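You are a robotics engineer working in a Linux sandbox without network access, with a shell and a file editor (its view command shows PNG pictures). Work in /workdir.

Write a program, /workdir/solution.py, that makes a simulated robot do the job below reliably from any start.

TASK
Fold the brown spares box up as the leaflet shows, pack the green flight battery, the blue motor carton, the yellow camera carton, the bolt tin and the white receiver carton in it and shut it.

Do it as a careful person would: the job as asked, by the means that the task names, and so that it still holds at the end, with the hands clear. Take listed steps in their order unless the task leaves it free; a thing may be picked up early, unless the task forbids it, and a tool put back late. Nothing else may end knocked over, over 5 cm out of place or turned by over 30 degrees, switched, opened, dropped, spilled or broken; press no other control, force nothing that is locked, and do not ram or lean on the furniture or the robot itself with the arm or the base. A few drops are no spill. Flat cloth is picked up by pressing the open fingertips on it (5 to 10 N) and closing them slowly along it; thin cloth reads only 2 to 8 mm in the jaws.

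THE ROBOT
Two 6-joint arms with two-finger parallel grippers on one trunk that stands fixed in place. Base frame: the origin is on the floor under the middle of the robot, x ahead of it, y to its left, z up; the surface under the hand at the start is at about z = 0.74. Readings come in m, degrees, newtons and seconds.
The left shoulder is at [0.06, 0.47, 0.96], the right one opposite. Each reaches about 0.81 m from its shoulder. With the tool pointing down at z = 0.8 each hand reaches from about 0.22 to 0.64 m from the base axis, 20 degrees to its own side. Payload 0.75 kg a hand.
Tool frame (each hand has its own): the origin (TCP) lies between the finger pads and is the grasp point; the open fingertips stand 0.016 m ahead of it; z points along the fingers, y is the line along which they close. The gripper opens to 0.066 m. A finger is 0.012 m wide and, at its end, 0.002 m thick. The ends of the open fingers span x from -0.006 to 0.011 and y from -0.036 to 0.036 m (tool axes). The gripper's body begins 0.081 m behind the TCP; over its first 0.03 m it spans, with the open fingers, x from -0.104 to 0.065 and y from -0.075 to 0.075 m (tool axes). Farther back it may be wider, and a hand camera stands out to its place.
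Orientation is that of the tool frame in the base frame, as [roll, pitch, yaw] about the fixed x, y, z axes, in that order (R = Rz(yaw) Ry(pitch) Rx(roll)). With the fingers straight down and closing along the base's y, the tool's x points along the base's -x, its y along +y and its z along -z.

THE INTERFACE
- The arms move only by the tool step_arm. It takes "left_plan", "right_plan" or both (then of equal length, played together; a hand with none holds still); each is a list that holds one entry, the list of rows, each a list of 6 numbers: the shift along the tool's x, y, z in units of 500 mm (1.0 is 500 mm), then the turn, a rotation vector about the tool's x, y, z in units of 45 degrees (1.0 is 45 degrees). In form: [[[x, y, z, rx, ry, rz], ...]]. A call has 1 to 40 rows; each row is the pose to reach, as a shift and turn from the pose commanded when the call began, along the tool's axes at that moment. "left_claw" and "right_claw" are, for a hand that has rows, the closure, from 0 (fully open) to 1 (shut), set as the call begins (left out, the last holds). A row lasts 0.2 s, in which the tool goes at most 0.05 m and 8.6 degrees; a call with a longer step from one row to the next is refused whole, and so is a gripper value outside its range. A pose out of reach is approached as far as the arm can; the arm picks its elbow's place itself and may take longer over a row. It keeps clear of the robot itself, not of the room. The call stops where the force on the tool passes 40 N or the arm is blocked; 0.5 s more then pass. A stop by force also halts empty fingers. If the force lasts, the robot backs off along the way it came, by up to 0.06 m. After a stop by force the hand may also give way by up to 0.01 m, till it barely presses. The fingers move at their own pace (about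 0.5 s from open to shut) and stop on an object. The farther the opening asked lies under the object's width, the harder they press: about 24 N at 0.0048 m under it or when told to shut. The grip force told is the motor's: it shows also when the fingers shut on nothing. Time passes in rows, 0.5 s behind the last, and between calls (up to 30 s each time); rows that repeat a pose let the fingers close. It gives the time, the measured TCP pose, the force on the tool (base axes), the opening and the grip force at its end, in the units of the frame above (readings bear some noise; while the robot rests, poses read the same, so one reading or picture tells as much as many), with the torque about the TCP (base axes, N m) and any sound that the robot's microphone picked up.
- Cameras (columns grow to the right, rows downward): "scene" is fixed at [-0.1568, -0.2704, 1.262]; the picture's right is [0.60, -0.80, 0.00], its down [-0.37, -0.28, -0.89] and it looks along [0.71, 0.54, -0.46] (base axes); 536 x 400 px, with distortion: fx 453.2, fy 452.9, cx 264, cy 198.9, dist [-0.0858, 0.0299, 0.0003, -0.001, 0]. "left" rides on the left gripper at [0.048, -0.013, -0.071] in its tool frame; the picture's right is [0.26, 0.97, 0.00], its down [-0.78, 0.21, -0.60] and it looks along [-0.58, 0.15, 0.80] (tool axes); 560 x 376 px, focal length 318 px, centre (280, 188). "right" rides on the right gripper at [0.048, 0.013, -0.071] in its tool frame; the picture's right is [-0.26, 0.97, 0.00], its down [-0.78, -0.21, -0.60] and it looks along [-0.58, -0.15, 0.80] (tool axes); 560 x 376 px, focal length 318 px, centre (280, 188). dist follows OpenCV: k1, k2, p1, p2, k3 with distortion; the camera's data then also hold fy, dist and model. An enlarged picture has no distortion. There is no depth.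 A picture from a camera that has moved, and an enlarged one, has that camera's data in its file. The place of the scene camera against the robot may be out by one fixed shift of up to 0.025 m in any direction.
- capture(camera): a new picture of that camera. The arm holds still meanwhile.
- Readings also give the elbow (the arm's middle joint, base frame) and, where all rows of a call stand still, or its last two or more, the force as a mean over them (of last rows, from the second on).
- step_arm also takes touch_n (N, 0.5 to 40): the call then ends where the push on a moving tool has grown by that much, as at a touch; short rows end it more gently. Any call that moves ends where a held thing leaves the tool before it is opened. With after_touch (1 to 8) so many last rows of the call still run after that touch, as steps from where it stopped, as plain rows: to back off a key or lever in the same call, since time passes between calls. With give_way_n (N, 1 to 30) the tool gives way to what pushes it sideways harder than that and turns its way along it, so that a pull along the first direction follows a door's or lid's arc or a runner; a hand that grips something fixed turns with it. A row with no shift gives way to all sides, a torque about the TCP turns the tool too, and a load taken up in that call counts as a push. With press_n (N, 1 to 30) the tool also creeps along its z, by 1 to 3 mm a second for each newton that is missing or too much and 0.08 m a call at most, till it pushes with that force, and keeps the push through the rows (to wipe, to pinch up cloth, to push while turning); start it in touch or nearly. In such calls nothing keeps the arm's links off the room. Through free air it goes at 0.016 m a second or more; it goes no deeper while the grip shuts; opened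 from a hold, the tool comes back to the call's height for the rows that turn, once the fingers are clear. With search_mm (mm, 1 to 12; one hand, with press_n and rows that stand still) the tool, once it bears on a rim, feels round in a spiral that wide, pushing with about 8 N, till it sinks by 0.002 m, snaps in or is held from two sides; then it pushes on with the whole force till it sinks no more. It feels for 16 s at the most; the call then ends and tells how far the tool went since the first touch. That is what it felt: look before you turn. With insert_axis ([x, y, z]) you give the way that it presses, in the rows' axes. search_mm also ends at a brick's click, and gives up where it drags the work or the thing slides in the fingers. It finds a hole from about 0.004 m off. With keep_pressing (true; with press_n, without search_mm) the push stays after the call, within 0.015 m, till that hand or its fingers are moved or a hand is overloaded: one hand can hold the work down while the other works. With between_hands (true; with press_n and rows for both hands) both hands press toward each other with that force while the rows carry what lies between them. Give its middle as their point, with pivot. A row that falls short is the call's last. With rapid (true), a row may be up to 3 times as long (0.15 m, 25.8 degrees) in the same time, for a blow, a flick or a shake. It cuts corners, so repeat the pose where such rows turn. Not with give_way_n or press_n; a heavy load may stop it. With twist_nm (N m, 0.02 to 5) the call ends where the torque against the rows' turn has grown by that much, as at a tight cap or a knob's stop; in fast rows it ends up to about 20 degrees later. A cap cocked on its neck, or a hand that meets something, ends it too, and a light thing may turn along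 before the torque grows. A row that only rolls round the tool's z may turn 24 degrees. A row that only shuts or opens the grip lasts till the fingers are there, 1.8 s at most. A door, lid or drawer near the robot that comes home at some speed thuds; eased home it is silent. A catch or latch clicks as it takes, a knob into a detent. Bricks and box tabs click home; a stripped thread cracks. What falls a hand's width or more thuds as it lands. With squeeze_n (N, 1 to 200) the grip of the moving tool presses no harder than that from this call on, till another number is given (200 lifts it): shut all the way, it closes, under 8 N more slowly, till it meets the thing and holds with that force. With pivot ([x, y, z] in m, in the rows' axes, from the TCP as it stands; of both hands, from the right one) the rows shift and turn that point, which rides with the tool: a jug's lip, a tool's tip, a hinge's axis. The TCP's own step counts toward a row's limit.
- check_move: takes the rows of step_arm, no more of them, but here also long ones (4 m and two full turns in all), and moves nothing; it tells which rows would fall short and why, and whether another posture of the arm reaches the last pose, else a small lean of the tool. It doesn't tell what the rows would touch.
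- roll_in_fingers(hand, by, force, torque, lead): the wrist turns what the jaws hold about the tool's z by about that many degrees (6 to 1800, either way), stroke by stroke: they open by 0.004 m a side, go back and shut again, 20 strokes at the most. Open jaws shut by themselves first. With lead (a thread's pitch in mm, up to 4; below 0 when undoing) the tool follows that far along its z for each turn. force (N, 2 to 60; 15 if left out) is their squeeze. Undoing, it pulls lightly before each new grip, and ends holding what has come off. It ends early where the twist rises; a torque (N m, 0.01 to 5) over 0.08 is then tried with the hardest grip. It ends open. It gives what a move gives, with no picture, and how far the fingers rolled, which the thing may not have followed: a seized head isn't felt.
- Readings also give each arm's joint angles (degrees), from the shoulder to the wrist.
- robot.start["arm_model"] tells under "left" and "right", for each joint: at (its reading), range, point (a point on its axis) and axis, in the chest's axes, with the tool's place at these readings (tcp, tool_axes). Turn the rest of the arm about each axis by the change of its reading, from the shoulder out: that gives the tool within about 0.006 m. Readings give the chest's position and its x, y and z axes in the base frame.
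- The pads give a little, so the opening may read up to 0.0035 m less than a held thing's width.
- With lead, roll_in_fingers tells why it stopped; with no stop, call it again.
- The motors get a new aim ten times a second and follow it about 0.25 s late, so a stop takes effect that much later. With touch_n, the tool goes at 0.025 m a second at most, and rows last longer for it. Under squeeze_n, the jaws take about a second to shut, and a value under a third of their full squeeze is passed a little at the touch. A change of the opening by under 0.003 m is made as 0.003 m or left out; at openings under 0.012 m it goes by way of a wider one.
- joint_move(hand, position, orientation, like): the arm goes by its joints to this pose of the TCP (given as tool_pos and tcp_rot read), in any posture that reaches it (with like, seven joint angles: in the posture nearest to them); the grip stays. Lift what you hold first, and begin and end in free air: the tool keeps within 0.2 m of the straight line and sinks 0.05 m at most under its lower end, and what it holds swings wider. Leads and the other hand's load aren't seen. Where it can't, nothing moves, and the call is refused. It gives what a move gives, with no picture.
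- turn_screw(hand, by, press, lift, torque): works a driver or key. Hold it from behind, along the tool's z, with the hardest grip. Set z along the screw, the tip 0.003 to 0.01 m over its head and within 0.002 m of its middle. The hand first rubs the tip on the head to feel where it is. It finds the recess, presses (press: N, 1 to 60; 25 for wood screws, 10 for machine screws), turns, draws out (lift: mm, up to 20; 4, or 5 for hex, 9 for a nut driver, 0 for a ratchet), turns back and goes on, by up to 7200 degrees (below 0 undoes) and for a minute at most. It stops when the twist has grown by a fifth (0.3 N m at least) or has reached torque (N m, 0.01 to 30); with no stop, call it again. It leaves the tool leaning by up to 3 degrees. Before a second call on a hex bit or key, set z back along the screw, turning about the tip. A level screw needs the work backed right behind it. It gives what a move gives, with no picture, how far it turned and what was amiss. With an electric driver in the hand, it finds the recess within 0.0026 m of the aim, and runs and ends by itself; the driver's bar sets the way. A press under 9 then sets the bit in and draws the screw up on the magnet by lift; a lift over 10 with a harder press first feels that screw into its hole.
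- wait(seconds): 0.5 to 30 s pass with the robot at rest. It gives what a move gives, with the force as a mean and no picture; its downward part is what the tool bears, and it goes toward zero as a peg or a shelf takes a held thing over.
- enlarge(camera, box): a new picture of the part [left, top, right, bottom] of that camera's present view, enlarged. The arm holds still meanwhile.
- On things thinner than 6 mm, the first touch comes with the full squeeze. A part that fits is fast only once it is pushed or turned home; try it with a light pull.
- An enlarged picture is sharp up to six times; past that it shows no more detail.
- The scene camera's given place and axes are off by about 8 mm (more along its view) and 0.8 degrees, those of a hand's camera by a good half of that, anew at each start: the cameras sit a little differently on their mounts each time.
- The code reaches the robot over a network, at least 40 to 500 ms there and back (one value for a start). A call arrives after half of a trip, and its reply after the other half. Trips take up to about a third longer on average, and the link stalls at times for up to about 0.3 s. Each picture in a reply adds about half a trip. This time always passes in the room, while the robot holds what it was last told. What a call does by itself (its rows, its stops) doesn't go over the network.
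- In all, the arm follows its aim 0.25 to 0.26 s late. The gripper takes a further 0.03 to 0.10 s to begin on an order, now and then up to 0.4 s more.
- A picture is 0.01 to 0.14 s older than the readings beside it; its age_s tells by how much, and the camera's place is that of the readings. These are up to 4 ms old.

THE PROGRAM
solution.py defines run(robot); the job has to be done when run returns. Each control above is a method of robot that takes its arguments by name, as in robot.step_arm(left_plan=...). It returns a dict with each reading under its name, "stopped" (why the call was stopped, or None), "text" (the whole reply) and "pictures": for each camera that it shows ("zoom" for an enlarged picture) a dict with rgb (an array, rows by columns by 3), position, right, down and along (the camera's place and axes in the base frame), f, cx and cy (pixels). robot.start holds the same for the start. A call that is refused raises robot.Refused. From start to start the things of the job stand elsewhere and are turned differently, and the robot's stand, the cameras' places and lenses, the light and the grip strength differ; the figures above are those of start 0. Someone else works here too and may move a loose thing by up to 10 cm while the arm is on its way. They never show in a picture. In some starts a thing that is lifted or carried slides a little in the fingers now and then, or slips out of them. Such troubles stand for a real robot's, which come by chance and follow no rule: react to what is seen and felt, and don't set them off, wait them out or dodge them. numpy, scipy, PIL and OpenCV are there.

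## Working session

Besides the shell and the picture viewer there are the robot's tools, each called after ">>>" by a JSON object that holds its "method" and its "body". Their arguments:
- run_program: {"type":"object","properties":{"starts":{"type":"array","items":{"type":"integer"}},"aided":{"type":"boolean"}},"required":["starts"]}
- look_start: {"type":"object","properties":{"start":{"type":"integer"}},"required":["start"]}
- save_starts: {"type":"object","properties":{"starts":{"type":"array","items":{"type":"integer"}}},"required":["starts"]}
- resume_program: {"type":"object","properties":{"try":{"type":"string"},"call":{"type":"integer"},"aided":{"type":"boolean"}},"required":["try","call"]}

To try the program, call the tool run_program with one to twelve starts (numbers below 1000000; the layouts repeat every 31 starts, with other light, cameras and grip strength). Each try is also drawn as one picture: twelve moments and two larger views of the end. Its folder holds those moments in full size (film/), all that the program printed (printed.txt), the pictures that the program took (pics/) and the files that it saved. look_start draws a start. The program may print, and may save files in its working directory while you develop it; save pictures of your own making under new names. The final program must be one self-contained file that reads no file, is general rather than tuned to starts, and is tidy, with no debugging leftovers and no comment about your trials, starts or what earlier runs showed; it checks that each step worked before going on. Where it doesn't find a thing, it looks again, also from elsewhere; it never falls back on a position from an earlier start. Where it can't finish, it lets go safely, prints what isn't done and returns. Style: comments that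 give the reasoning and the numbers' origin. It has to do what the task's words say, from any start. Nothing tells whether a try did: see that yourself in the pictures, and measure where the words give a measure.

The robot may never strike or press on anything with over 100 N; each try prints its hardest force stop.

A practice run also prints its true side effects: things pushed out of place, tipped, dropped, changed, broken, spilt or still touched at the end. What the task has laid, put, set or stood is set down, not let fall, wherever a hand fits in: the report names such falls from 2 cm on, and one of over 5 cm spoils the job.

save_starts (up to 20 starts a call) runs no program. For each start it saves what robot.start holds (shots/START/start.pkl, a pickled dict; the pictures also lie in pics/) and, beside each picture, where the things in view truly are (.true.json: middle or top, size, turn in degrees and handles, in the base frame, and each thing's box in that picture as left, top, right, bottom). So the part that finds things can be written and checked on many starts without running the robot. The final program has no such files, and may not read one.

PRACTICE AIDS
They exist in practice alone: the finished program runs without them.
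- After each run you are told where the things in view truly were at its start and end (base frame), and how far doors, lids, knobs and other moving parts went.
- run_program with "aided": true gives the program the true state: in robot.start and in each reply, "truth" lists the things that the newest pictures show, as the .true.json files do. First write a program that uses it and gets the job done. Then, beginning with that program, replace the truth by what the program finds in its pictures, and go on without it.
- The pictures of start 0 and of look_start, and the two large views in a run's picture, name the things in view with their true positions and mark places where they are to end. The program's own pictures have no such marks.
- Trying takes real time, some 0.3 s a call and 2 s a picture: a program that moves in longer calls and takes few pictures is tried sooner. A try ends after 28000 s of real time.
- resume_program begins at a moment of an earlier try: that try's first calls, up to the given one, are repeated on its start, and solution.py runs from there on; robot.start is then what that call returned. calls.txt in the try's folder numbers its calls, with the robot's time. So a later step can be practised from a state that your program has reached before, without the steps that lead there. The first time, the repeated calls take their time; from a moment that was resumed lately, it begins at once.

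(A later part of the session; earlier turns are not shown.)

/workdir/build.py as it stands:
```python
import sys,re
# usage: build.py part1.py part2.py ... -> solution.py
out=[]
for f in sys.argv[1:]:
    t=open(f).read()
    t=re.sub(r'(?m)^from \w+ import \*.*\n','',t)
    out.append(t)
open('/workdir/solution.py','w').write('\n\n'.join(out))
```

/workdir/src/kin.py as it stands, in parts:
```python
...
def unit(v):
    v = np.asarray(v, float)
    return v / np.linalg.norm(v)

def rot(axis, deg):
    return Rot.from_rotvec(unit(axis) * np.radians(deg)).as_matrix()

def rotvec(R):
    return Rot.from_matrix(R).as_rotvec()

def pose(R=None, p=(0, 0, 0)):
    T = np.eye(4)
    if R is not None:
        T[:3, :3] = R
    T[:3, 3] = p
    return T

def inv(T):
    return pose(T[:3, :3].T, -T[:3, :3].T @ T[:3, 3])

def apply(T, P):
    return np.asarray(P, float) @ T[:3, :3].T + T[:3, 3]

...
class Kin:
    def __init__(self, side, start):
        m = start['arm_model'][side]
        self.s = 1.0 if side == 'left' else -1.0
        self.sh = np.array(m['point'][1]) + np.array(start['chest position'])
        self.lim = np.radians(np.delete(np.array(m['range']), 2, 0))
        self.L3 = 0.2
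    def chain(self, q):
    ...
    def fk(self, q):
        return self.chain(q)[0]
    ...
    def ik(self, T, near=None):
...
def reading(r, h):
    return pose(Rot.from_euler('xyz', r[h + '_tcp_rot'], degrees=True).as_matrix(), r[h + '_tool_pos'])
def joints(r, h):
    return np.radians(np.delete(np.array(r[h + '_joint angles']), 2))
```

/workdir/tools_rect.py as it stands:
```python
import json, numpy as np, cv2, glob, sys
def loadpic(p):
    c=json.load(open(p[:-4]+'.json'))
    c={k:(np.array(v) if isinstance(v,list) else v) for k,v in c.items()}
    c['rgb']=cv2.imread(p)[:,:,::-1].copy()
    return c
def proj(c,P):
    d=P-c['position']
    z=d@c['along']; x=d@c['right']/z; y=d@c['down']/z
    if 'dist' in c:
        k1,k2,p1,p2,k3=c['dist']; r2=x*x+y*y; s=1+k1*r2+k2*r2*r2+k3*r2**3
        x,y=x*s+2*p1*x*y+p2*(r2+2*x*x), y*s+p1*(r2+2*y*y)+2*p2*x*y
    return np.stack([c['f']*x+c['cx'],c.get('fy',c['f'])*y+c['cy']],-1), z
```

View /workdir/m0.png

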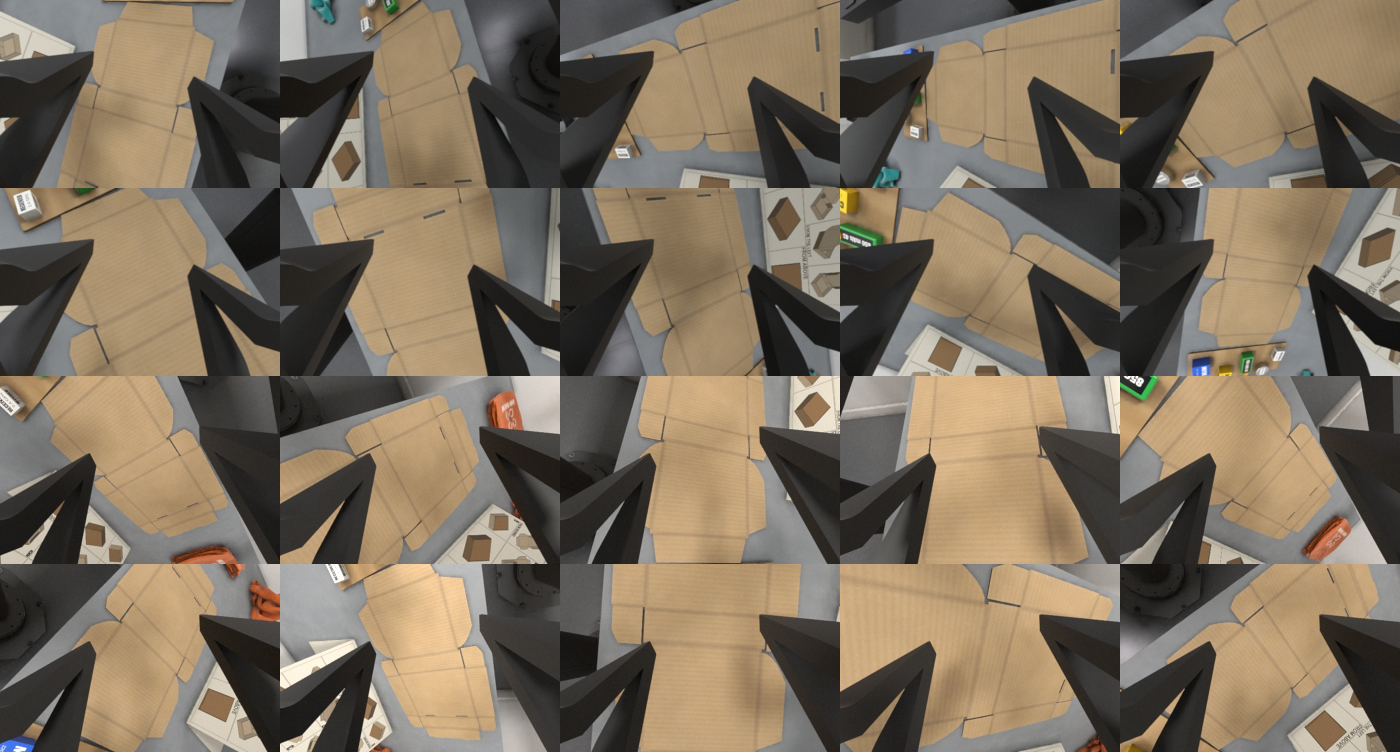

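>>> {"method": "run_program", "body": {"starts": [18]}}

```text
start 18: the program crashed; ended at 4 s after 12 calls; force stops 0; side effects: none; picture: runs/007_start18/film.png
truly, at the start (base frame, m): brown spares box middle [0.388, 0.255, 0.741], turned 165.0 degrees; green flight battery middle [0.474, -0.177, 0.76], turned -78.0 degrees; brown spares box inside top [0.387, 0.254, 0.743], turned 165.0 degrees; blue motor carton middle [0.344, -0.187, 0.759], turned -77.0 degrees; yellow camera carton middle [0.417, -0.225, 0.759], turned -86.0 degrees; bolt tin middle [0.543, -0.213, 0.756], turned -81.0 degrees; white receiver carton middle [0.576, -0.143, 0.756], turned -87.0 degrees; brown spares box back wall middle [0.358, 0.142, 0.741], turned to -0.0 degrees (shut 90.0, open 0.0); video goggles middle [0.414, -0.39, 0.766], turned -90.0 degrees; purple antenna middle [0.539, -0.36, 0.773], turned -90.0 degrees; brown spares box lid middle [0.33, 0.033, 0.741], turned to -0.0 degrees (shut 90.0, open 0.0); purple antenna middle [0.539, -0.42, 0.773], turned -90.0 degrees; brown spares box right back ear middle [0.24, 0.173, 0.741], turned to 0.0 degrees (shut 90.0, open 0.0); brown spares box right lid wing middle [0.221, 0.058, 0.741], turned to 0.0 degrees (shut 90.0, open 0.0); brown spares box left back ear middle [0.476, 0.112, 0.741], turned to 0.0 degrees (shut 90.0, open 0.0); picking board middle [0.462, -0.192, 0.743], turned -81.0 degrees
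truly, at the end (base frame, m): brown spares box middle [0.388, 0.255, 0.741], turned 165.0 degrees; green flight battery middle [0.474, -0.177, 0.76], turned -78.0 degrees; brown spares box inside top [0.387, 0.254, 0.743], turned 165.0 degrees; blue motor carton middle [0.344, -0.187, 0.759], turned -77.0 degrees; yellow camera carton middle [0.417, -0.225, 0.759], turned -86.0 degrees; bolt tin middle [0.543, -0.213, 0.756], turned -81.0 degrees; white receiver carton middle [0.576, -0.143, 0.756], turned -87.0 degrees; video goggles middle [0.414, -0.39, 0.766], turned -90.0 degrees; purple antenna middle [0.539, -0.36, 0.773], turned -90.0 degrees; purple antenna middle [0.539, -0.42, 0.773], turned -90.0 degrees; picking board middle [0.462, -0.192, 0.743], turned -81.0 degrees; antenna holder middle [0.539, -0.39, 0.749], turned -90.0 degrees; folded orange t-shirt middle [0.444, 0.682, 0.771], turned -89.0 degrees; folded orange t-shirt middle [0.452, 0.687, 0.75], turned -91.0 degrees; brown spares box lid flap middle [0.303, -0.071, 0.741], turned to 0.0 degrees (shut 90.0, open 0.0); brown spares box right front ear middle [0.299, 0.4, 0.741], turned to -0.0 degrees (shut 90.0, open 0.0)
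truly, parts that move: brown spares box back wall turns from 90 (shut) to 0 (open) degrees: -0 at the start, -0 to -0 on the way, -0 at the end; brown spares box lid turns from 90 (shut) to 0 (open) degrees: -0 at the start, -0 to -0 on the way, -0 at the end; brown spares box right back ear turns from 90 (shut) to 0 (open) degrees: 0 at the start, 0 to 0 on the way, 0 at the end; brown spares box right lid wing turns from 90 (shut) to 0 (open) degrees: 0 at the start, 0 to 0 on the way, 0 at the end; brown spares box left back ear turns from 90 (shut) to 0 (open) degrees: 0 at the start, 0 to 0 on the way, 0 at the end; brown spares box lid flap turns from 90 (shut) to 0 (open) degrees: 0 at the start, 0 to 0 on the way, 0 at the end; brown spares box right front ear turns from 90 (shut) to 0 (open) degrees: -0 at the start, -0 to -0 on the way, -0 at the end
Traceback (most recent call last):
  File "solution.py", line 106, in run
    out.append(robot.enlarge(camera='scene',box=[x,y,x+110,y+82])['pictures']['zoom'])
               ~~~~~~~~~~~~~^^^^^^^^^^^^^^^^^^^^^^^^^^^^^^^^^^^^^
Refused: 407 is not a number from 0 to 400
```

```bash
cd /workdir; cat > an2.py <<'E'
import sys,pickle,cv2,glob; sys.path.insert(0,'/workdir/src')
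from kin import *
from tools_rect import *
ps=[loadpic(p) for p in sorted(glob.glob('runs/007_start18/pics/*zoom.png'))]
sc=loadpic('runs/007_start18/pics/002_scene.png')
B=pose(rot([0,0,1],165.3),[0.388,0.255,0.743])
S=2.4
u,v=np.meshgrid(np.arange(-230,390,1/S),np.arange(-175,175,1/S))
P=apply(B,np.stack([v,u,0*u],-1)/1000)
uv,_=proj(sc,P); uv=uv.astype(np.float32); out=cv2.remap(sc['rgb'],uv[...,0],uv[...,1],cv2.INTER_CUBIC)
for p in ps:
    uv,_=proj(p,P); uv=uv.astype(np.float32)
    im=cv2.remap(p['rgb'],uv[...,0],uv[...,1],cv2.INTER_CUBIC)
    m=(uv[...,0]>1)&(uv[...,0]<534)&(uv[...,1]>1)&(uv[...,1]<394)
    out[m]=im[m]
cv2.imwrite('m0.png',out[:,:,::-1])
E
python3 an2.py
```

```text
(no output)
```

View /workdir/m0.png

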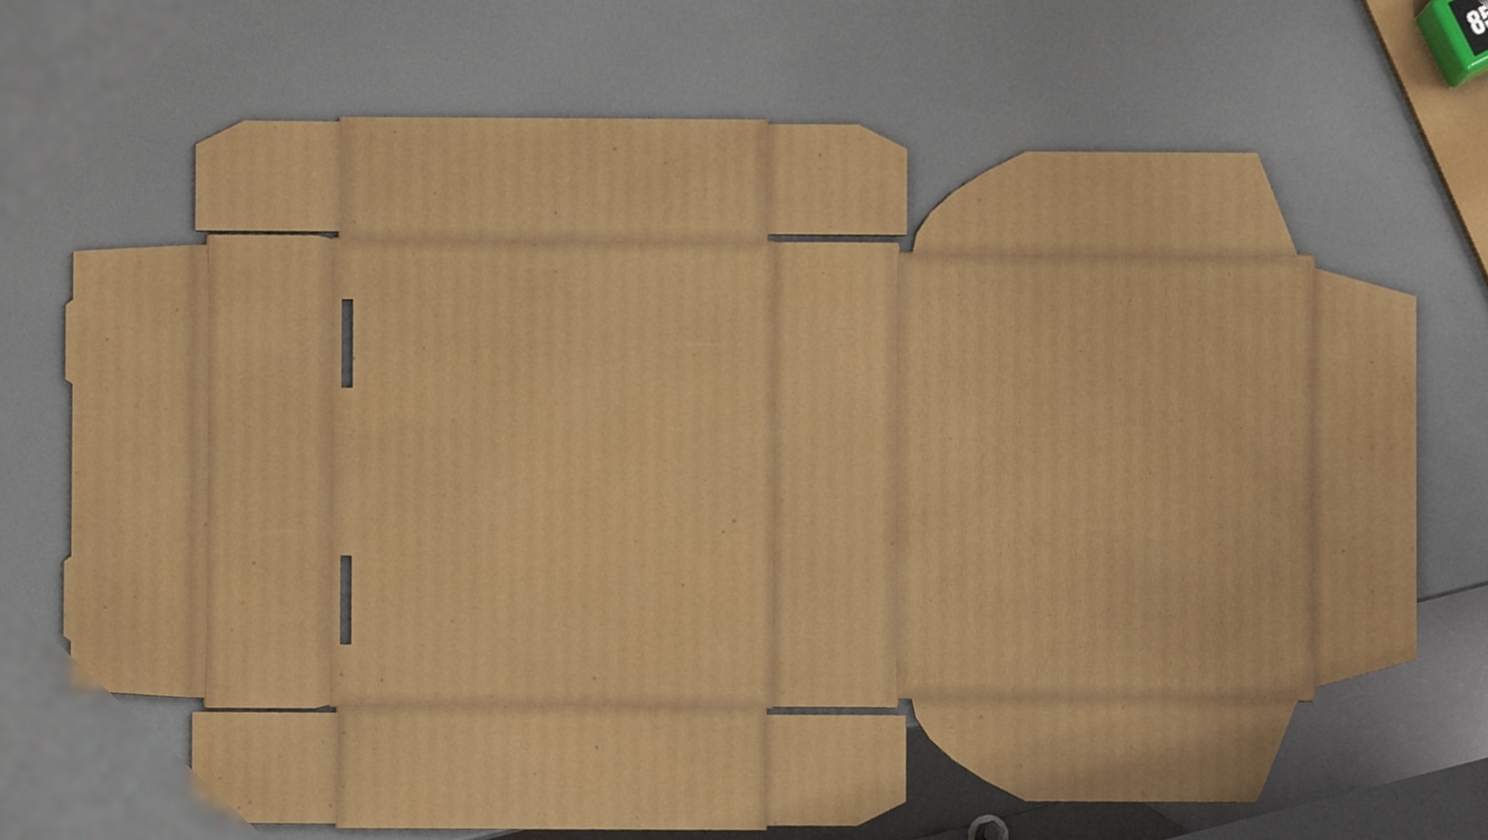

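```bash
cd /workdir
cat > src/blank.py <<'E'
from kin import *
import cv2
HALF = np.array([(0,-200),(36,-200),(38,-203),(69,-203),(71,-200),(90.8,-200),(94.3,-144),(98.3,-144),(100.3,-144),(100.3,-148),(136.5,-148),(146,-128),(146,-89.2),(148,-89.2),
  (148,89.2),(146,89.2),(146,128),(136.5,148),(100.3,148),(93,149.6),(101,151.3),(109.5,157),(118,167.5),(127,182),(135,197.5),(135,293),(93,309.6),(92.7,316.7),(87,317),(76,359.6),(0,359.6)])/1000
OUT = np.vstack([HALF[1:-1], HALF[-2:0:-1]*[-1,1]])
def outline_samples(poly, step=0.006, minlen=0.008):
    P=[];N=[];I=[]
    for i,(a,b) in enumerate(zip(poly,np.roll(poly,-1,0))):
        L=np.linalg.norm(b-a)
        if L<minlen: continue
        n=max(1,int(L/step)); t=(np.arange(n)+.5)/n; d=(b-a)/L
        P+=list(a+t[:,None]*(b-a)); N+=[[d[1],-d[0]]]*n; I+=[i]*n
    return np.array(P),np.array(N),np.array(I)
def cam_pose(c):
    U,_,V=np.linalg.svd(np.c_[c['right'],c['down'],c['along']])
    return pose(U@V,c['position'])
def pix(c,X):
    z=np.maximum(X[...,2],1e-3); x=X[...,0]/z; y=X[...,1]/z
    if 'dist' in c:
        k1,k2,p1,p2,k3=c['dist']; r2=np.minimum(x*x+y*y,1.5); s=1+k1*r2+k2*r2*r2+k3*r2**3
        x,y=x*s+2*p1*x*y+p2*(r2+2*x*x), y*s+p1*(r2+2*y*y)+2*p2*x*y
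    return np.stack([c['f']*x+c['cx']-0.5,c.get('fy',c['f'])*y+c['cy']-0.5],-1)
def sample(img,uv):
    uv=uv.astype(np.float32)
    return cv2.remap(img,uv[...,0],uv[...,1],cv2.INTER_LINEAR,borderMode=cv2.BORDER_REPLICATE)
def delta(x):
    return pose(Rot.from_rotvec(x[3:6]).as_matrix(),x[:3])
def edge_hits(c,X,P,N,reach):
    rgb=c['rgb'].astype(np.float32); s=rgb.sum(2)
    brown=(rgb[...,0]-rgb[...,2])/(s+60)
    eye=inv(X)[:3,3]
    z=np.where(((eye[:2]-P)*N).sum(1)>0,0.0,0.003)
    P3=np.c_[P,z]; T3=np.c_[-N[:,1],N[:,0],0*z]
    uv=pix(c,apply(X,P3)); t=pix(c,apply(X,P3+T3*1e-3))-uv; o=pix(c,apply(X,P3+np.c_[N,0*z]*1e-3))-uv
    t/=np.linalg.norm(t,axis=1)[:,None]+1e-9; n=np.c_[t[:,1],-t[:,0]]; n*=np.sign((n*o).sum(1))[:,None]
    k=np.arange(-reach-3,reach+3.1,0.5)
    G=uv[:,None]+k[None,:,None]*n[:,None]
    b=sum(sample(brown,G+t[:,None]*d) for d in (-1.5,0,1.5))/3; L=sample(s,G)
    g=(b[:,:-6]-b[:,6:]); g=cv2.GaussianBlur(g,(5,1),0)
    i=np.clip(g[:,3:-3].argmax(1)+3,1,g.shape[1]-2); r=np.arange(len(i))
    a0,a1,a2=g[r,i-1],g[r,i],g[r,i+1]; off=k[i+3]+0.5*np.clip(0.5*(a0-a2)/np.minimum(a0-2*a1+a2,-1e-6),-1,1)
    hit=uv+off[:,None]*n
    H,W=s.shape
    ok=(a1>0.05)&(hit[:,0]>3)&(hit[:,0]<W-4)&(hit[:,1]>3)&(hit[:,1]<H-4)&(apply(X,P3)[:,2]>0.03)
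    ok&=L[r,np.minimum(i+9,len(k)-1)]>0.45*L[r,np.maximum(i-3,0)]
    return P3,n,hit,ok
def fit_flat(c,X,poly=OUT):
    from scipy.optimize import least_squares
    P,N,I=outline_samples(poly)
    for reach in (30,20,10,5,3):
        P3,n,hit,ok=edge_hits(c,X,P,N,reach)
        def f(x): return np.r_[((pix(c,apply(delta(x)@X,P3[ok]))-hit[ok])*n[ok]).sum(1),x[:3]*reach*3,x[3:]*reach]
        s=least_squares(f,np.zeros(6),loss='cauchy',f_scale=reach/8)
        X=delta(s.x)@X
    res=s.fun[:-6]
    return X,res,(P3[ok],n[ok],hit[ok],I[ok]),s
E
cat > an2.py <<'E'
import sys,pickle,cv2; sys.path.insert(0,'/workdir/src')
from blank import *
np.set_printoptions(precision=1,suppress=True,linewidth=200)
out={}
for run in ['006_start17','006_start22']:
  log=pickle.load(open(f'/workdir/runs/{run}/log.pkl','rb')); st=log[0][2]
  tr={t['name']:t for t in st['truth']}; b=tr['brown spares box']; v=np.array(tr['brown spares box lid flap']['centre'])-b['centre']
  B=pose(rot([0,0,1],np.degrees(np.arctan2(v[1],v[0]))-90),b['centre'][:2]+[0.74])
  out[run]=(B,st,[])
  for e in log:
    if e[0]!='pic': continue
    h,c,r=e[1:]; C=cam_pose(c)
    X,res,obs,s=fit_flat(c,inv(C)@B)
    Ct=B@inv(X); M=reading(r,h); Mt=Ct@inv(C)@M
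    if run[-1]=='7':print(h,len(res),'%.2f'%np.median(abs(res)),'cam',(Ct[:3,3]-C[:3,3])*1000,'tcp',(Mt[:3,3]-M[:3,3])*1000,'rot',np.degrees(rotvec(Ct[:3,:3]@C[:3,:3].T)),'q',np.degrees(joints(r,h)).round())
    out[run][2].append((h,c,r,X,obs,res))
pickle.dump(out,open('cal1.pkl','wb'))
E
python3 an2.py
```

```text
Traceback (most recent call last):
  File "/workdir/an2.py", line 14, in <module>
    Ct=B@inv(X); M=reading(r,h); Mt=Ct@inv(C)@M
                   ~~~~~~~^^^^^
  File "/workdir/src/kin.py", line 94, in reading
    return pose(Rot.from_euler('xyz', r[h + '_tcp_rot'], degrees=True).as_matrix(), r[h + '_tool_pos'])
                                      ~^^^^^^^^^^^^^^^^
KeyError: 'left_tcp_rot'
```

```bash
cd /workdir; python3 - <<'E'
import re
t=open('an2.py').read()
t=t.replace("    if e[0]!='pic': continue\n    h,c,r=e[1:];","    if e[0]!='pic': last=e[2]; continue\n    h,c,r=e[1:]; r=last;")
open('an2.py','w').write(t)
E
python3 an2.py
```

```text
left 139 0.10 cam [0.7 0.3 7.2] tcp [-0.4 -0.6  6.8] rot [-0.9  0.8  1. ] q [ 53.  11.  98.   3.  28. 135.]
left 134 0.12 cam [0.8 1.1 8.2] tcp [-0.1  0.8  7.8] rot [-0.8  1.   1. ] q [ 39. -10. 126.  58.  32.  45.]
left 113 0.12 cam [-3.4 -2.9  7.4] tcp [-3.2 -2.3  7.2] rot [0.1 0.3 1.2] q [34. 28. 71. 20. 92. -0.]
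left 139 0.10 cam [1.3 0.5 8.5] tcp [1.2 0.7 8.3] rot [0.2 0.6 0.8] q [ 18.  37.  63.  40. 105.  -6.]
left 82 0.11 cam [-4.4 -2.8  5.9] tcp [-4.2 -2.1  5.8] rot [0.1 0.2 1.2] q [44. 41. 56.  8. 94.  1.]
left 82 0.11 cam [3.4 0.1 8.2] tcp [ 2.7 -0.3  8.3] rot [-0.2  0.7  1. ] q [29. 48. 57. 51. 77. 64.]
left 80 0.09 cam [-1.8  2.5  5.7] tcp [-1.1  1.5  5.8] rot [-0.6 -0.2  1.1] q [ 37.  32.  70. -20.  87. -82.]
left 96 0.10 cam [-7.4  0.7  2.3] tcp [-6.8  0.8  2.7] rot [-0.6 -0.3  1.1] q [ 68.  20.  96. -45.  82. -30.]
left 171 0.11 cam [-1.9 -5.5  5.7] tcp [-3.2 -4.8  5.1] rot [-0.2  0.7  1.3] q [60. 36. 57.  4. 81. 71.]
left 142 0.11 cam [-6.8 -0.2  4. ] tcp [-6.1  0.1  4.3] rot [-0.4 -0.   1.3] q [ 56.  12.  91. -20.  80. -27.]
left 77 0.12 cam [-5.6 -2.7  5.9] tcp [-4.8 -1.9  5.9] rot [ 0.1 -0.1  1.5] q [ 41.  35.  71.   8.  83. -10.]
left 137 0.11 cam [ 0.3 -2.4  5.7] tcp [-1.  -3.2  5.1] rot [-0.9  0.6  1. ] q [ 59.  19.  83. -17.  48. 152.]
left 140 0.09 cam [ 1.9 -3.5  8.2] tcp [ 0.7 -3.5  7.9] rot [-0.3  0.8  1.1] q [34. 28. 70. 25. 88. 49.]
left 86 0.06 cam [ 0.4 -1.2  6.5] tcp [-0.9 -2.   5.9] rot [-1.   0.6  1.1] q [ 57.  27.  83. -10.  39. 141.]
left 97 0.09 cam [-0.7 -0.4  5.9] tcp [-2. -1.  5.] rot [-1.   0.8  0.9] q [ 65.  25.  90. -29.  32. 153.]
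left 110 0.12 cam [-1.5  0.1  8.8] tcp [-1.7  0.6  8.4] rot [0.3 0.7 0.8] q [  23.   32.   66. -152. -103.  163.]
right 213 0.13 cam [ 1.2 -2.8 -2.9] tcp [ 2.1 -3.4 -3. ] rot [-0.   0.  -1.3] q [ 54.  33.  52.  -2.  96. -19.]
right 184 0.12 cam [-0.9 -1.8 -2.1] tcp [-2.  -1.9 -2.6] rot [-0.   1.2 -0.3] q [41. 36. 68. 55. 68. 23.]
right 114 0.11 cam [-3.1 -0.3 -2.7] tcp [-4.1  0.8 -2.6] rot [ 0.8  0.8 -0.3] q [ 38.  17. 103.  70.  39.  47.]
right 66 0.07 cam [-0.3  1.1 -1.7] tcp [-2.1  1.8 -1.2] rot [ 0.4  1.5 -0.7] q [32. 46. 64. 61. 58. 82.]
right 213 0.15 cam [-0.8 -1.6 -3.2] tcp [-0.2 -2.4 -3.9] rot [-0.7  0.3 -1. ] q [ 32.  53.  30.  26. 110. -30.]
right 142 0.14 cam [-2.5 -0.9 -3.6] tcp [-3.5 -0.5 -3.8] rot [ 0.5  0.9 -0.3] q [ 38.  13. 109.  65.  45.  20.]
right 237 0.12 cam [ 1.4 -2.2 -2.3] tcp [ 2.6 -2.6 -1.9] rot [ 0.4 -0.3 -1.3] q [ 62.  24.  67. -18.  91. -25.]
right 73 0.11 cam [-3.  -0.9 -1.7] tcp [-4.1  0.  -1.7] rot [ 0.7  0.7 -0.9] q [ 45.  49.  48.  29.  60. 104.]
right 137 0.09 cam [-1.  -2.4 -2.5] tcp [-1.2 -3.3 -3.1] rot [-0.4  0.7 -0.9] q [44. 49. 54. 29. 76.  6.]
right 145 0.11 cam [-1.4 -2.7 -2.1] tcp [-2.5 -2.6 -2.6] rot [ 0.3  0.9 -0.7] q [50. 28. 73. 29. 63. 56.]
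right 170 0.11 cam [-0.8 -1.2 -0.2] tcp [-1.8 -1.7 -1.1] rot [ 0.1  1.2 -0.8] q [58. 37. 61. 26. 56. 47.]
right 99 0.13 cam [-2.   0.1 -0.8] tcp [-3.4  0.7 -1.2] rot [ 0.6  1.2 -0.4] q [54. 37. 74. 44. 34. 66.]
right 86 0.08 cam [-1.   0.8 -0.8] tcp [-2.3  1.8 -0.8] rot [ 0.8  1.  -0.8] q [ 49.  37.  67.  30.  38. 114.]
right 164 0.11 cam [-1.3 -2.1 -1.9] tcp [-2.6 -2.  -2.3] rot [ 0.2  1.3 -0.3] q [46. 24. 86. 59. 54. 25.]
right 201 0.11 cam [ 0.6 -2.7 -3.2] tcp [ 1.4 -3.3 -3.4] rot [-0.1  0.1 -1.2] q [ 50.  35.  48.   5.  98. -22.]
right 117 0.14 cam [-2.5 -2.3 -2.4] tcp [-3.6 -2.4 -2.5] rot [ 0.   0.9 -0.7] q [41. 55. 34. 42. 83. 58.]
```

```bash
cd /workdir; cat > an3.py <<'E'
import sys,pickle,cv2; sys.path.insert(0,'/workdir/src')
from blank import *
from scipy.optimize import least_squares
np.set_printoptions(precision=2,suppress=True,linewidth=200)
out=pickle.load(open('cal1.pkl','rb'))
for run,(B,st,L) in out.items():
  for h in ('left','right'):
    k=Kin(h,st); D=[]
    for hh,c,r,X,obs,res in L:
        if hh!=h: continue
        M=reading(r,h); q=k.ik(M,joints(r,h)); T,ax,pts=k.chain(q)
        g=np.array([sum(m*np.cross(p-pts[j],[0,0,-9.81])@ax[j] for m,p,jm in ((0.8,(pts[1]+pts[2])/2,1),(0.9,(pts[2]+pts[3])/2,2),(1.0,(pts[3]+T[:3,3])/2+T[:3,0]*-0.01,5)) if j<=jm) for j in range(6)])
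        D.append((q,g,inv(M)@cam_pose(c),X,obs,c))
    for name,use in (('cam only',[0,1,0,0]),('off+cam',[1,1,0,0]),('off+cam+flex',[1,1,1,0]),('all+sign',[1,1,1,1])):
        def f(x,full=False):
            R=[];E=[]
            for q,g,Cm,X,obs,c in D:
                qq=q+np.radians(use[0]*x[:6]+use[2]*x[12:18]*g+use[3]*x[18:24]*np.tanh(g*20))
                C=k.fk(qq)@delta(np.r_[x[6:9]/1000,0,0,0])@Cm@delta(np.r_[0,0,0,np.radians(x[9:12])])
                Bx=B@delta(np.r_[x[24:26]/1000,0,0,0,np.radians(x[26])])
                Ct=Bx@inv(X); T1=C@inv(Cm); T2=Ct@inv(Cm)
                e=np.r_[(T2[:3,3]-T1[:3,3])*1000,np.degrees(rotvec(T2[:3,:3]@T1[:3,:3].T))]
                R.append(e/[.5,.5,.5,.12,.12,.12]); E.append(e)
            if full: return np.array(E)
            return np.r_[np.concatenate(R),x/np.r_[[1]*6,[4]*3,[.5]*3,[1]*6,[.5]*6,.5,.5,.15]]
        s=least_squares(f,np.zeros(27),loss='soft_l1'); x=s.x
        print(run[-2:],h,name.ljust(13),'rms',np.sqrt((f(x,True)**2).mean(0)),'off',x[:6],'cam',x[6:12], *( ['flex',x[12:18]] if use[2] else []),*( ['sg',x[18:24]] if use[3] else []))
E
python3 an3.py
```

```text
17 left cam only      rms [0.77 0.62 1.19 0.28 0.29 0.1 ] off [0. 0. 0. 0. 0. 0.] cam [ 2.2  -4.76 -5.53  0.19  0.63 -1.28]
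17 left off+cam       rms [0.65 0.46 0.83 0.1  0.16 0.07] off [-0.02  0.12 -0.12  0.45 -0.13  0.91] cam [ 2.81 -3.5  -5.75  0.18  0.17 -0.09]
17 left off+cam+flex  rms [0.62 0.48 0.7  0.11 0.16 0.06] off [-0.03  0.15 -1.15  0.45 -0.14  0.93] cam [ 2.94 -3.66 -5.85  0.18  0.17 -0.09] flex [-0.    0.    0.24 -0.04 -0.16 -0.41]
17 left all+sign      rms [0.63 0.47 0.7  0.11 0.15 0.06] off [-0.03  0.13 -0.94  0.45 -0.14  0.94] cam [ 2.96 -3.67 -5.89  0.17  0.17 -0.1 ] flex [ 0.    0.    0.23 -0.05 -0.28 -0.06] sg [ 0.    0.03 -0.18  0.    0.04 -0.06]
17 right cam only      rms [0.57 0.5  0.87 0.23 0.24 0.11] off [0. 0. 0. 0. 0. 0.] cam [ 0.51 -1.87  1.98  0.51 -0.68  0.96]
17 right off+cam       rms [0.79 0.5  0.77 0.1  0.17 0.09] off [ 0.14  0.   -0.26  0.08 -0.01  1.16] cam [-0.09 -2.8   3.56  0.42 -0.2   0.14]
17 right off+cam+flex  rms [0.75 0.49 0.55 0.1  0.18 0.09] off [ 0.11 -0.12  1.14  0.15  0.    1.17] cam [-0.28 -2.95  3.97  0.4  -0.21  0.13] flex [ 0.    0.   -0.31  0.16  0.27 -0.67]
17 right all+sign      rms [0.7  0.5  0.57 0.1  0.18 0.09] off [ 0.09 -0.17  1.02  0.18 -0.02  1.17] cam [-0.17 -2.95  3.87  0.41 -0.23  0.12] flex [-0.    0.01 -0.3   0.16  0.37 -0.14] sg [ 0.   -0.04  0.19  0.   -0.06 -0.15]
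22 left cam only      rms [1.53 1.72 2.48 1.37 1.34 0.61] off [0. 0. 0. 0. 0. 0.] cam [ 3.72  0.69 -9.34  0.94 -0.62 -0.76]
22 left off+cam       rms [0.97 1.11 1.05 0.14 0.26 0.14] off [-0.8   0.16 -0.36  2.29  0.83 -1.12] cam [ 4.29  2.41 -6.57  0.32  0.06  0.23]
22 left off+cam+flex  rms [0.97 1.13 1.   0.14 0.26 0.14] off [-0.8  -0.04 -0.28  2.27  0.82 -1.1 ] cam [ 4.26  2.42 -6.52  0.32  0.06  0.24] flex [ 0.    0.02 -0.01 -0.06  0.04 -0.4 ]
22 left all+sign      rms [0.98 1.14 0.99 0.12 0.26 0.13] off [-0.79 -0.03 -0.21  2.27  0.79 -1.06] cam [ 4.31  2.36 -6.61  0.32  0.07  0.24] flex [-0.    0.02 -0.01  0.02  0.16  0.04] sg [ 0.   -0.01 -0.05 -0.04 -0.03 -0.12]
22 right cam only      rms [1.8  0.66 2.13 1.59 1.23 0.87] off [0. 0. 0. 0. 0. 0.] cam [-0.93 -1.56  4.74 -0.94  0.93 -4.03]
22 right off+cam       rms [0.49 0.6  0.9  0.06 0.16 0.09] off [ 0.22  0.48  0.04 -2.31  1.31 -1.97] cam [-0.41  2.53 -3.33 -0.42  0.48 -0.06]
22 right off+cam+flex  rms [0.5  0.54 0.85 0.07 0.13 0.09] off [ 0.26  1.13  0.13 -2.38  1.27 -1.87] cam [-0.41  2.72 -3.65 -0.44  0.5  -0.05] flex [-0.   -0.05 -0.05 -0.29  0.21 -0.41]
22 right all+sign      rms [0.51 0.53 0.86 0.07 0.12 0.08] off [ 0.26  0.94  0.18 -2.38  1.25 -1.87] cam [-0.42  2.7  -3.69 -0.46  0.49 -0.05] flex [ 0.   -0.05 -0.07 -0.26  0.11 -0.15] sg [ 0.    0.18  0.05 -0.03  0.04 -0.06]
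```

```bash
cd /workdir
cat > an2.py <<'E'
import sys,pickle,cv2; sys.path.insert(0,'/workdir/src')
from blank import *
out=pickle.load(open('cal1.pkl','rb'))
rows=[]
for run,(B,st,L) in out.items():
  row=[]
  for h in ('left','right'):
    S=np.array([e[1]['rgb'] for e in L if e[0]==h]); c=[e[1] for e in L if e[0]==h][0]; r=[e[2] for e in L if e[0]==h][0]
    im=np.clip(np.percentile(S,70,axis=0)*1.5,0,255).astype(np.uint8)
    X=inv(cam_pose(c))@reading(r,h); print(run,h,c['f'],c['cx'],c['cy'],inv(X)[:3,3],r[h+'_gripper_width'])
    im=cv2.resize(im,None,fx=2,fy=2,interpolation=cv2.INTER_CUBIC)
    for x in (-.006,.006):
      for y in (-.033,.033,-.035,.035):
        u=(pix(c,apply(X,[x,y,.016]))+.5)*2; cv2.circle(im,(int(u[0]),int(u[1])),2,(255,0,0),-1)
    row.append(im[120:460,240:920])
  rows.append(np.hstack(row))
cv2.imwrite('m0.png',np.vstack(rows)[:,:,::-1])
E
python3 an2.py
```

```text
006_start17 left 318.3 280.0 188.0 [ 0.04926973 -0.01313248 -0.07078687] 0.0659
006_start17 right 318.3 280.0 188.0 [ 0.04842613  0.01249964 -0.07117267] 0.0659
006_start22 left 318.3 280.0 188.0 [ 0.04771735 -0.01194727 -0.07131604] 0.0661
006_start22 right 318.3 280.0 188.0 [ 0.04756809  0.0125761  -0.07117042] 0.0661
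```

View /workdir/m0.png

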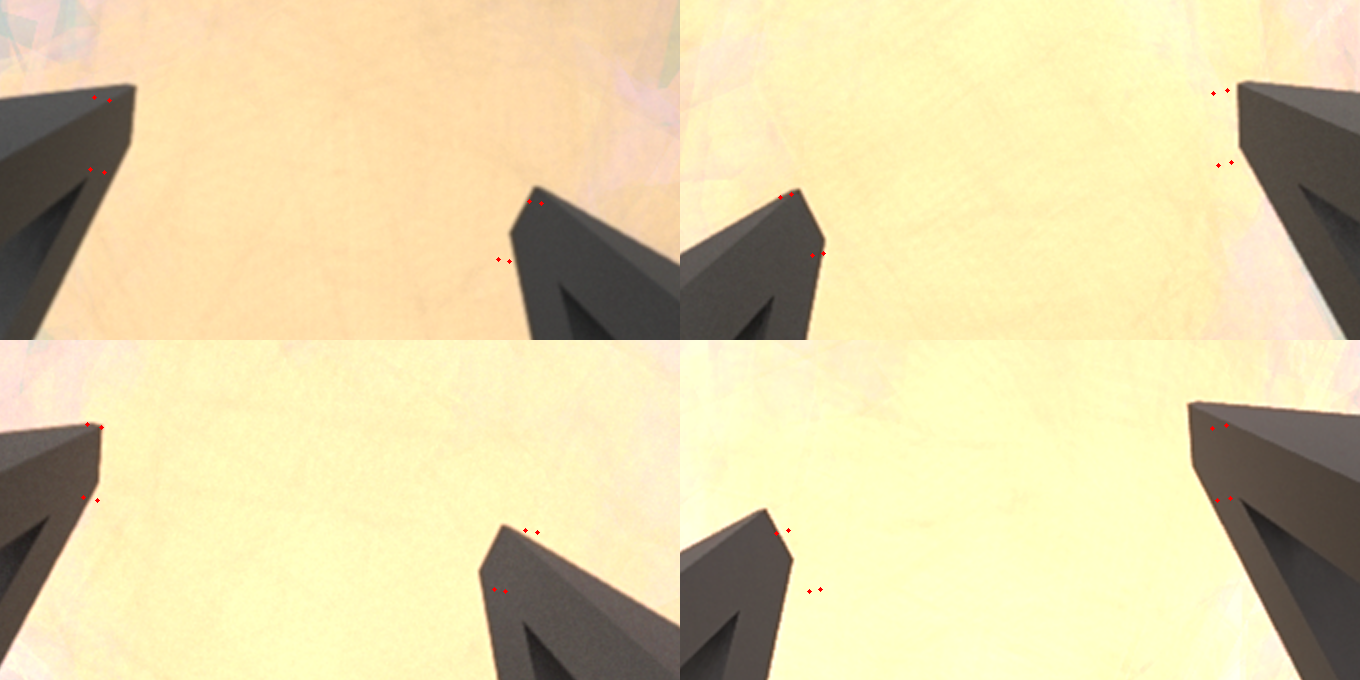

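```bash
cd /workdir; cat > an4.py <<'E'
import sys,pickle,cv2; sys.path.insert(0,'/workdir/src')
from blank import *
from scipy.optimize import least_squares
np.set_printoptions(precision=2,suppress=True,linewidth=200)
out=pickle.load(open('cal1.pkl','rb'))
prior={('17','left'):[2.81,-3.5,-5.75,0.18,0.17,-0.09],('17','right'):[-0.09,-2.8,3.56,0.42,-0.2,0.14],('22','left'):[4.29,2.41,-6.57,0.32,0.06,0.23],('22','right'):[-0.41,2.53,-3.33,-0.42,0.48,-0.06]}
D=[]
for run,(B,st,L) in out.items():
  for h in ('left','right'):
    LL=[e for e in L if e[0]==h]; S=np.array([e[1]['rgb'] for e in LL]); c=LL[0][1]; r=LL[0][2]
    print(np.std([(inv(reading(e[2],h))@cam_pose(e[1]))[:3,3] for e in LL],0)*1000)
    D.append([np.percentile(S.sum(3),70,axis=0).astype(np.float32),c,inv(reading(r,h))@cam_pose(c),np.array(prior[run[-2:],h]),[1,1,1,.15,.15,.15]])
for s in range(31):
    st=pickle.load(open(f'shots/{s}/start.pkl','rb'))
    for h in ('left','right'):
        c=st['pictures'][h]; D.append([c['rgb'].sum(2).astype(np.float32),c,inv(reading(st,h))@cam_pose(c),np.zeros(6),[4,4,4,.45,.45,.45]])
print('f',sorted(set(d[1]['f'] for d in D)), [ 'dist' in d[1] for d in D].count(True))
print('mount',np.array([d[2][:3,3] for d in D[4::2]]).mean(0)*1000,np.array([d[2][:3,3] for d in D[4::2]]).std(0)*1000)
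def segs(g):
    xa,xb,zt,t,sa,sb,sy=g; S=[]
    for s in (-1,1):
        y=33*s; yo=(33+t)*s
        S.append(([xa+sa*2,yo+s*sy*2,zt-2],[xa+sa*22,yo+s*sy*22,zt-22],[1,s,0]))
        S.append(([xa-1.5,y,zt],[xb+1.5,y,zt],[0,-s,0]))
        S.append(([xb-sb*2,y,zt-2],[xb-sb*25,y,zt-25],[0,-s,0]))
    P=[];T=[];O=[]
    for a,b,o in S:
        a=np.array(a);b=np.array(b)
        for u in np.linspace(0,1,8): P.append(a+u*(b-a)); T.append(unit(b-a)); O.append(o)
    return np.array(P)/1000,np.array(T),np.array(O,float)
def X(d,x): return inv(delta(np.r_[x[:3]/1000,0,0,0])@d[2]@delta(np.r_[0,0,0,np.radians(x[3:6])]))
def hits(d,x,g,reach):
    P,T,O=segs(g); c=d[1]; M=X(d,x); uv=pix(c,apply(M,P)); t=pix(c,apply(M,P+T*1e-3))-uv; t/=np.linalg.norm(t,axis=1)[:,None]
    n=np.c_[t[:,1],-t[:,0]]
    ins=np.repeat(pix(c,apply(M,[[0,-.036,-.002],[0,.036,-.002]])),24,0); n*=np.sign(((uv-ins)*n).sum(1))[:,None]
    k=np.arange(-reach-2,reach+2.1,.5); b=sample(d[0],uv[:,None]+k[None,:,None]*n[:,None]); gr=b[:,4:]-b[:,:-4]
    i=np.clip(gr.argmax(1),1,gr.shape[1]-2); r=np.arange(len(i)); a0,a1,a2=gr[r,i-1],gr[r,i],gr[r,i+1]
    off=k[i+2]+.25*np.clip((a0-a2)/np.minimum(a0-2*a1+a2,-1e-6),-2,2)
    return uv+off[:,None]*n,n,a1>60
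g=np.array([5.5,-5.5,16,2,.25,.25,.3]); xs=[d[3].copy() for d in D]
def fit1(d,x,g,reach):
    h,n,ok=hits(d,x,g,reach); P=segs(g)[0]
    s=least_squares(lambda x:np.r_[(((pix(d[1],apply(X(d,x),P))-h)*n).sum(1)*ok),(x-d[3])/d[4]*0.5],x,loss='cauchy',f_scale=max(.5,reach/10)); return s.x,np.median(abs(s.fun[:48])),ok.mean()
def joint(idx,g,reach):
    H=[hits(D[i],xs[i],g,reach) for i in idx]
    def f(v):
        P=segs(v[:7])[0]; R=[[(v[2]-16)*1,(v[3]-2)*1]]
        for j,i in enumerate(idx):
            x=v[7+6*j:13+6*j]; d=D[i]; h,n,ok=H[j]
            R+=[((pix(d[1],apply(X(d,x),P))-h)*n).sum(1)*ok,(x-d[3])/d[4]*.5]
        return np.concatenate(R)
    s=least_squares(f,np.r_[g,np.concatenate([xs[i] for i in idx])],loss='soft_l1',f_scale=.5)
    for j,i in enumerate(idx): xs[i]=s.x[7+6*j:13+6*j]
    return s.x[:7],np.median(abs(s.fun))
for reach in (12,6,3,2): g,m=joint([0,1,2,3],g,reach); print(g,m)
for i in range(4): print(xs[i],D[i][3])
good=[]
for i in range(4,len(D)):
    for reach in (30,20,10,5,2): xs[i],m,o=fit1(D[i],xs[i],g,reach)
    if m<.25 and o>.8: good.append(i)
A=np.array([xs[i] for i in good]); print(len(good),A.mean(0),A.std(0),abs(A).max(0))
E
python3 an4.py
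```

```text
[0.69 0.5  0.39]
[0.35 0.29 0.21]
[0.36 0.53 0.22]
[0.33 0.44 0.21]
f [318.3] 0
mount [ 48.08 -12.68 -71.46] [0.52 0.58 0.15]
[10.24 -0.67 15.92 -3.2   0.26  0.17  0.26] 0.23660246053612105
[ 8.88 -1.47 16.03 -0.44  0.28  0.17  0.23] 0.1583449050086852
[ 9.32 -1.43 16.04 -1.77  0.26  0.17  0.29] 0.1578497432394234
[ 9.13 -1.45 16.04 -1.27  0.26  0.17  0.26] 0.13676148498391122
[ 1.67 -1.82 -6.09  0.26 -0.12 -0.89] [ 2.81 -3.5  -5.75  0.18  0.17 -0.09]
[ 0.17 -3.34  1.64  0.43  0.2   0.26] [-0.09 -2.8   3.56  0.42 -0.2   0.14]
[ 4.31  1.93 -6.25  0.43 -0.09 -0.59] [ 4.29  2.41 -6.57  0.32  0.06  0.23]
[ 0.14  0.49 -2.18 -0.39  1.19  0.74] [-0.41  2.53 -3.33 -0.42  0.48 -0.06]
58 [ 0.63  0.   -0.65  0.2   0.04 -0.13] [2.91 3.67 4.33 0.5  1.61 0.89] [ 8.3  12.83  9.69  1.85  8.04  4.76]
```

```bash
cd /workdir; cat > exp/e3.py <<'E'
from blank import *
import pickle
def run(robot):
    st=robot.start; rng=np.random.default_rng(2)
    K={h:Kin(h,st) for h in ('left','right')}; cmd={}
    log=[('start',{},{k:v for k,v in st.items() if k!='pictures'})]
    def jm(h,T):
        r=robot.joint_move(hand=h,position=list(T[:3,3]),orientation=list(Rot.from_matrix(T[:3,:3]).as_euler('xyz',degrees=True))); cmd[h]=T
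        log.append((h,{x:cmd[x].copy() for x in cmd},r)); return r
    def mv(h,T,**kw):
        q0=K[h].ik(cmd[h]); q1=K[h].ik(T,q0)
        for n in range(1,41):
            Ts=[cmd[h]]+[K[h].fk(q0+(q1-q0)*k/n) for k in range(1,n+1)]
            if all(np.linalg.norm(a[:3,3]-b[:3,3])<0.025 and np.linalg.norm(rotvec(a[:3,:3].T@b[:3,:3]))<np.radians(6) for a,b in zip(Ts,Ts[1:])): break
        Ts=Ts[1:]+[T]*2
        rows=[]
        for X in Ts:
            D=inv(cmd[h])@X; rows.append(list(np.r_[D[:3,3]/0.5,np.degrees(rotvec(D[:3,:3]))/45]))
        r=robot.step_arm(**{h+'_plan':[rows]},**kw); cmd[h]=T
        log.append((h,{x:cmd[x].copy() for x in cmd},r))
        if r['stopped']: print(r['stopped'])
        return r
    c=st['pictures']['scene']; C=cam_pose(c); h='right'
    p=C[:3,3]+C[:3,2]*0.42+C[:3,1]*-0.05
    R0=np.c_[C[:3,0],-C[:3,2],C[:3,1]]
    pics=[]
    jm('left',K['left'].fk(np.radians([0,10,80,0,80,0])))
    jm(h,pose(R0,p))
    for a,claw in ((0,0),(90,0),(90,1)):
        r=mv(h,pose(R0@rot([0,0,1],a),p),right_claw=claw); r=robot.wait(seconds=1)
        u=pix(c,apply(inv(C)@reading(r,h),[0,0,-0.05]))
        for w in (130,):
            b=[int(max(0,u[0]-w)),int(max(0,u[1]-w*.75)),int(u[0]+w),int(u[1]+w*.75)]
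            pics.append((r,robot.enlarge(camera='scene',box=b)['pictures']['zoom']))
        u=pix(c,apply(inv(C)@reading(r,h),[0,0,-0.005])); w=55
        pics.append((r,robot.enlarge(camera='scene',box=[int(u[0]-w),int(u[1]-w*.75),int(u[0]+w),int(u[1]+w*.75)])['pictures']['zoom']))
    jm(h,K[h].fk(np.radians([0,10,80,0,80,0])))
    h='left'
    for i in range(14):
        while True:
            q=np.radians(rng.uniform([10,10,40,-50,15,-120],[55,60,125,50,100,120])); T=K[h].fk(q)
            if 0.82<T[2,3]<0.95 and .3<T[0,3]<.55 and T[2,2]<-.5: break
        mv(h,T)
        for j in range(2):
            q2=q+np.radians(rng.choice([-1,1],6)*[1,1.6,1.2,1,1,1])*(1+j); mv(h,K[h].fk(q2))
        log.append(('wait',{},robot.wait(seconds=2)))
    pickle.dump((log,pics),open('log.pkl','wb'))
E
python3 build.py src/kin.py src/blank.py exp/e3.py
```

```text
(no output)
```

>>> {"method": "run_program", "body": {"starts": [15]}}

```text
start 15: the program ran to its end; ended at 168 s after 71 calls; force stops 0; side effects: none; picture: runs/008_start15/film.png
truly, at the start (base frame, m): brown spares box middle [0.498, 0.29, 0.741], turned 169.0 degrees; green flight battery middle [0.538, -0.185, 0.76], turned -93.0 degrees; brown spares box inside top [0.498, 0.288, 0.743], turned 169.0 degrees; blue motor carton middle [0.41, -0.159, 0.759], turned -92.0 degrees; yellow camera carton middle [0.47, -0.216, 0.759], turned -101.0 degrees; bolt tin middle [0.594, -0.237, 0.756], turned -96.0 degrees; white receiver carton middle [0.645, -0.179, 0.756], turned -102.0 degrees; brown spares box right back ear middle [0.356, 0.198, 0.741], turned to 0.0 degrees (shut 90.0, open 0.0); brown spares box right lid wing middle [0.344, 0.083, 0.741], turned to 0.0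 degrees (shut 90.0, open 0.0); brown spares box lid middle [0.455, 0.065, 0.741], turned to 0.0 degrees (shut 90.0, open 0.0); brown spares box back wall middle [0.476, 0.175, 0.741], turned to -0.0 degrees (shut 90.0, open 0.0); picking board middle [0.522, -0.196, 0.743], turned -96.0 degrees; brown spares box right side middle [0.378, 0.313, 0.741], turned to 0.0 degrees (shut 90.0, open 0.0); video goggles middle [0.465, -0.39, 0.766], turned -90.0 degrees; brown spares box lid flap middle [0.435, -0.041, 0.741], turned to 0.0 degrees (shut 90.0, open 0.0); purple antenna middle [0.589, -0.36, 0.773], turned -90.0 degrees
truly, at the end (base frame, m): brown spares box middle [0.498, 0.29, 0.741], turned 169.0 degrees; green flight battery middle [0.538, -0.185, 0.76], turned -93.0 degrees; brown spares box inside top [0.498, 0.288, 0.743], turned 169.0 degrees; blue motor carton middle [0.41, -0.159, 0.759], turned -92.0 degrees; yellow camera carton middle [0.47, -0.216, 0.759], turned -101.0 degrees; bolt tin middle [0.594, -0.237, 0.756], turned -96.0 degrees; white receiver carton middle [0.645, -0.179, 0.756], turned -102.0 degrees; brown spares box front wall middle [0.52, 0.405, 0.741], turned to -0.0 degrees (shut 90.0, open 0.0); brown spares box right side middle [0.378, 0.313, 0.741], turned to 0.0 degrees (shut 90.0, open 0.0); brown spares box left side middle [0.618, 0.267, 0.741], turned to 0.0 degrees (shut 90.0, open 0.0); brown spares box wall top middle [0.526, 0.433, 0.741], turned to -0.0 degrees (shut 90.0, open 0.0); brown spares box back wall middle [0.476, 0.175, 0.741], turned to -0.0 degrees (shut 90.0, open 0.0); brown spares box right front ear middle [0.401, 0.428, 0.741], turned to -0.0 degrees (shut 90.0, open 0.0); brown spares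 box inner wall middle [0.531, 0.461, 0.741], turned to -0.0 degrees (shut 90.0, open 0.0); brown spares box left front ear middle [0.64, 0.382, 0.741], turned to -0.0 degrees (shut 90.0, open 0.0); brown spares box right back ear middle [0.356, 0.198, 0.741], turned to 0.0 degrees (shut 90.0, open 0.0)
truly, parts that move: brown spares box right back ear turns from 90 (shut) to 0 (open) degrees: 0 at the start, 0 to 0 on the way, 0 at the end; brown spares box right lid wing turns from 90 (shut) to 0 (open) degrees: 0 at the start, 0 to 0 on the way, 0 at the end; brown spares box lid turns from 90 (shut) to 0 (open) degrees: 0 at the start, 0 to 0 on the way, 0 at the end; brown spares box back wall turns from 90 (shut) to 0 (open) degrees: -0 at the start, -0 to -0 on the way, -0 at the end; brown spares box right side turns from 90 (shut) to 0 (open) degrees: 0 at the start, 0 to 0 on the way, 0 at the end; brown spares box lid flap turns from 90 (shut) to 0 (open) degrees: 0 at the start, 0 to 0 on the way, 0 at the end; brown spares box inner wall turns from 90 (shut) to 0 (open) degrees: -0 at the start, -0 to -0 on the way, -0 at the end; brown spares box wall top turns from 90 (shut) to 0 (open) degrees: -0 at the start, -0 to -0 on the way, -0 at the end
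```

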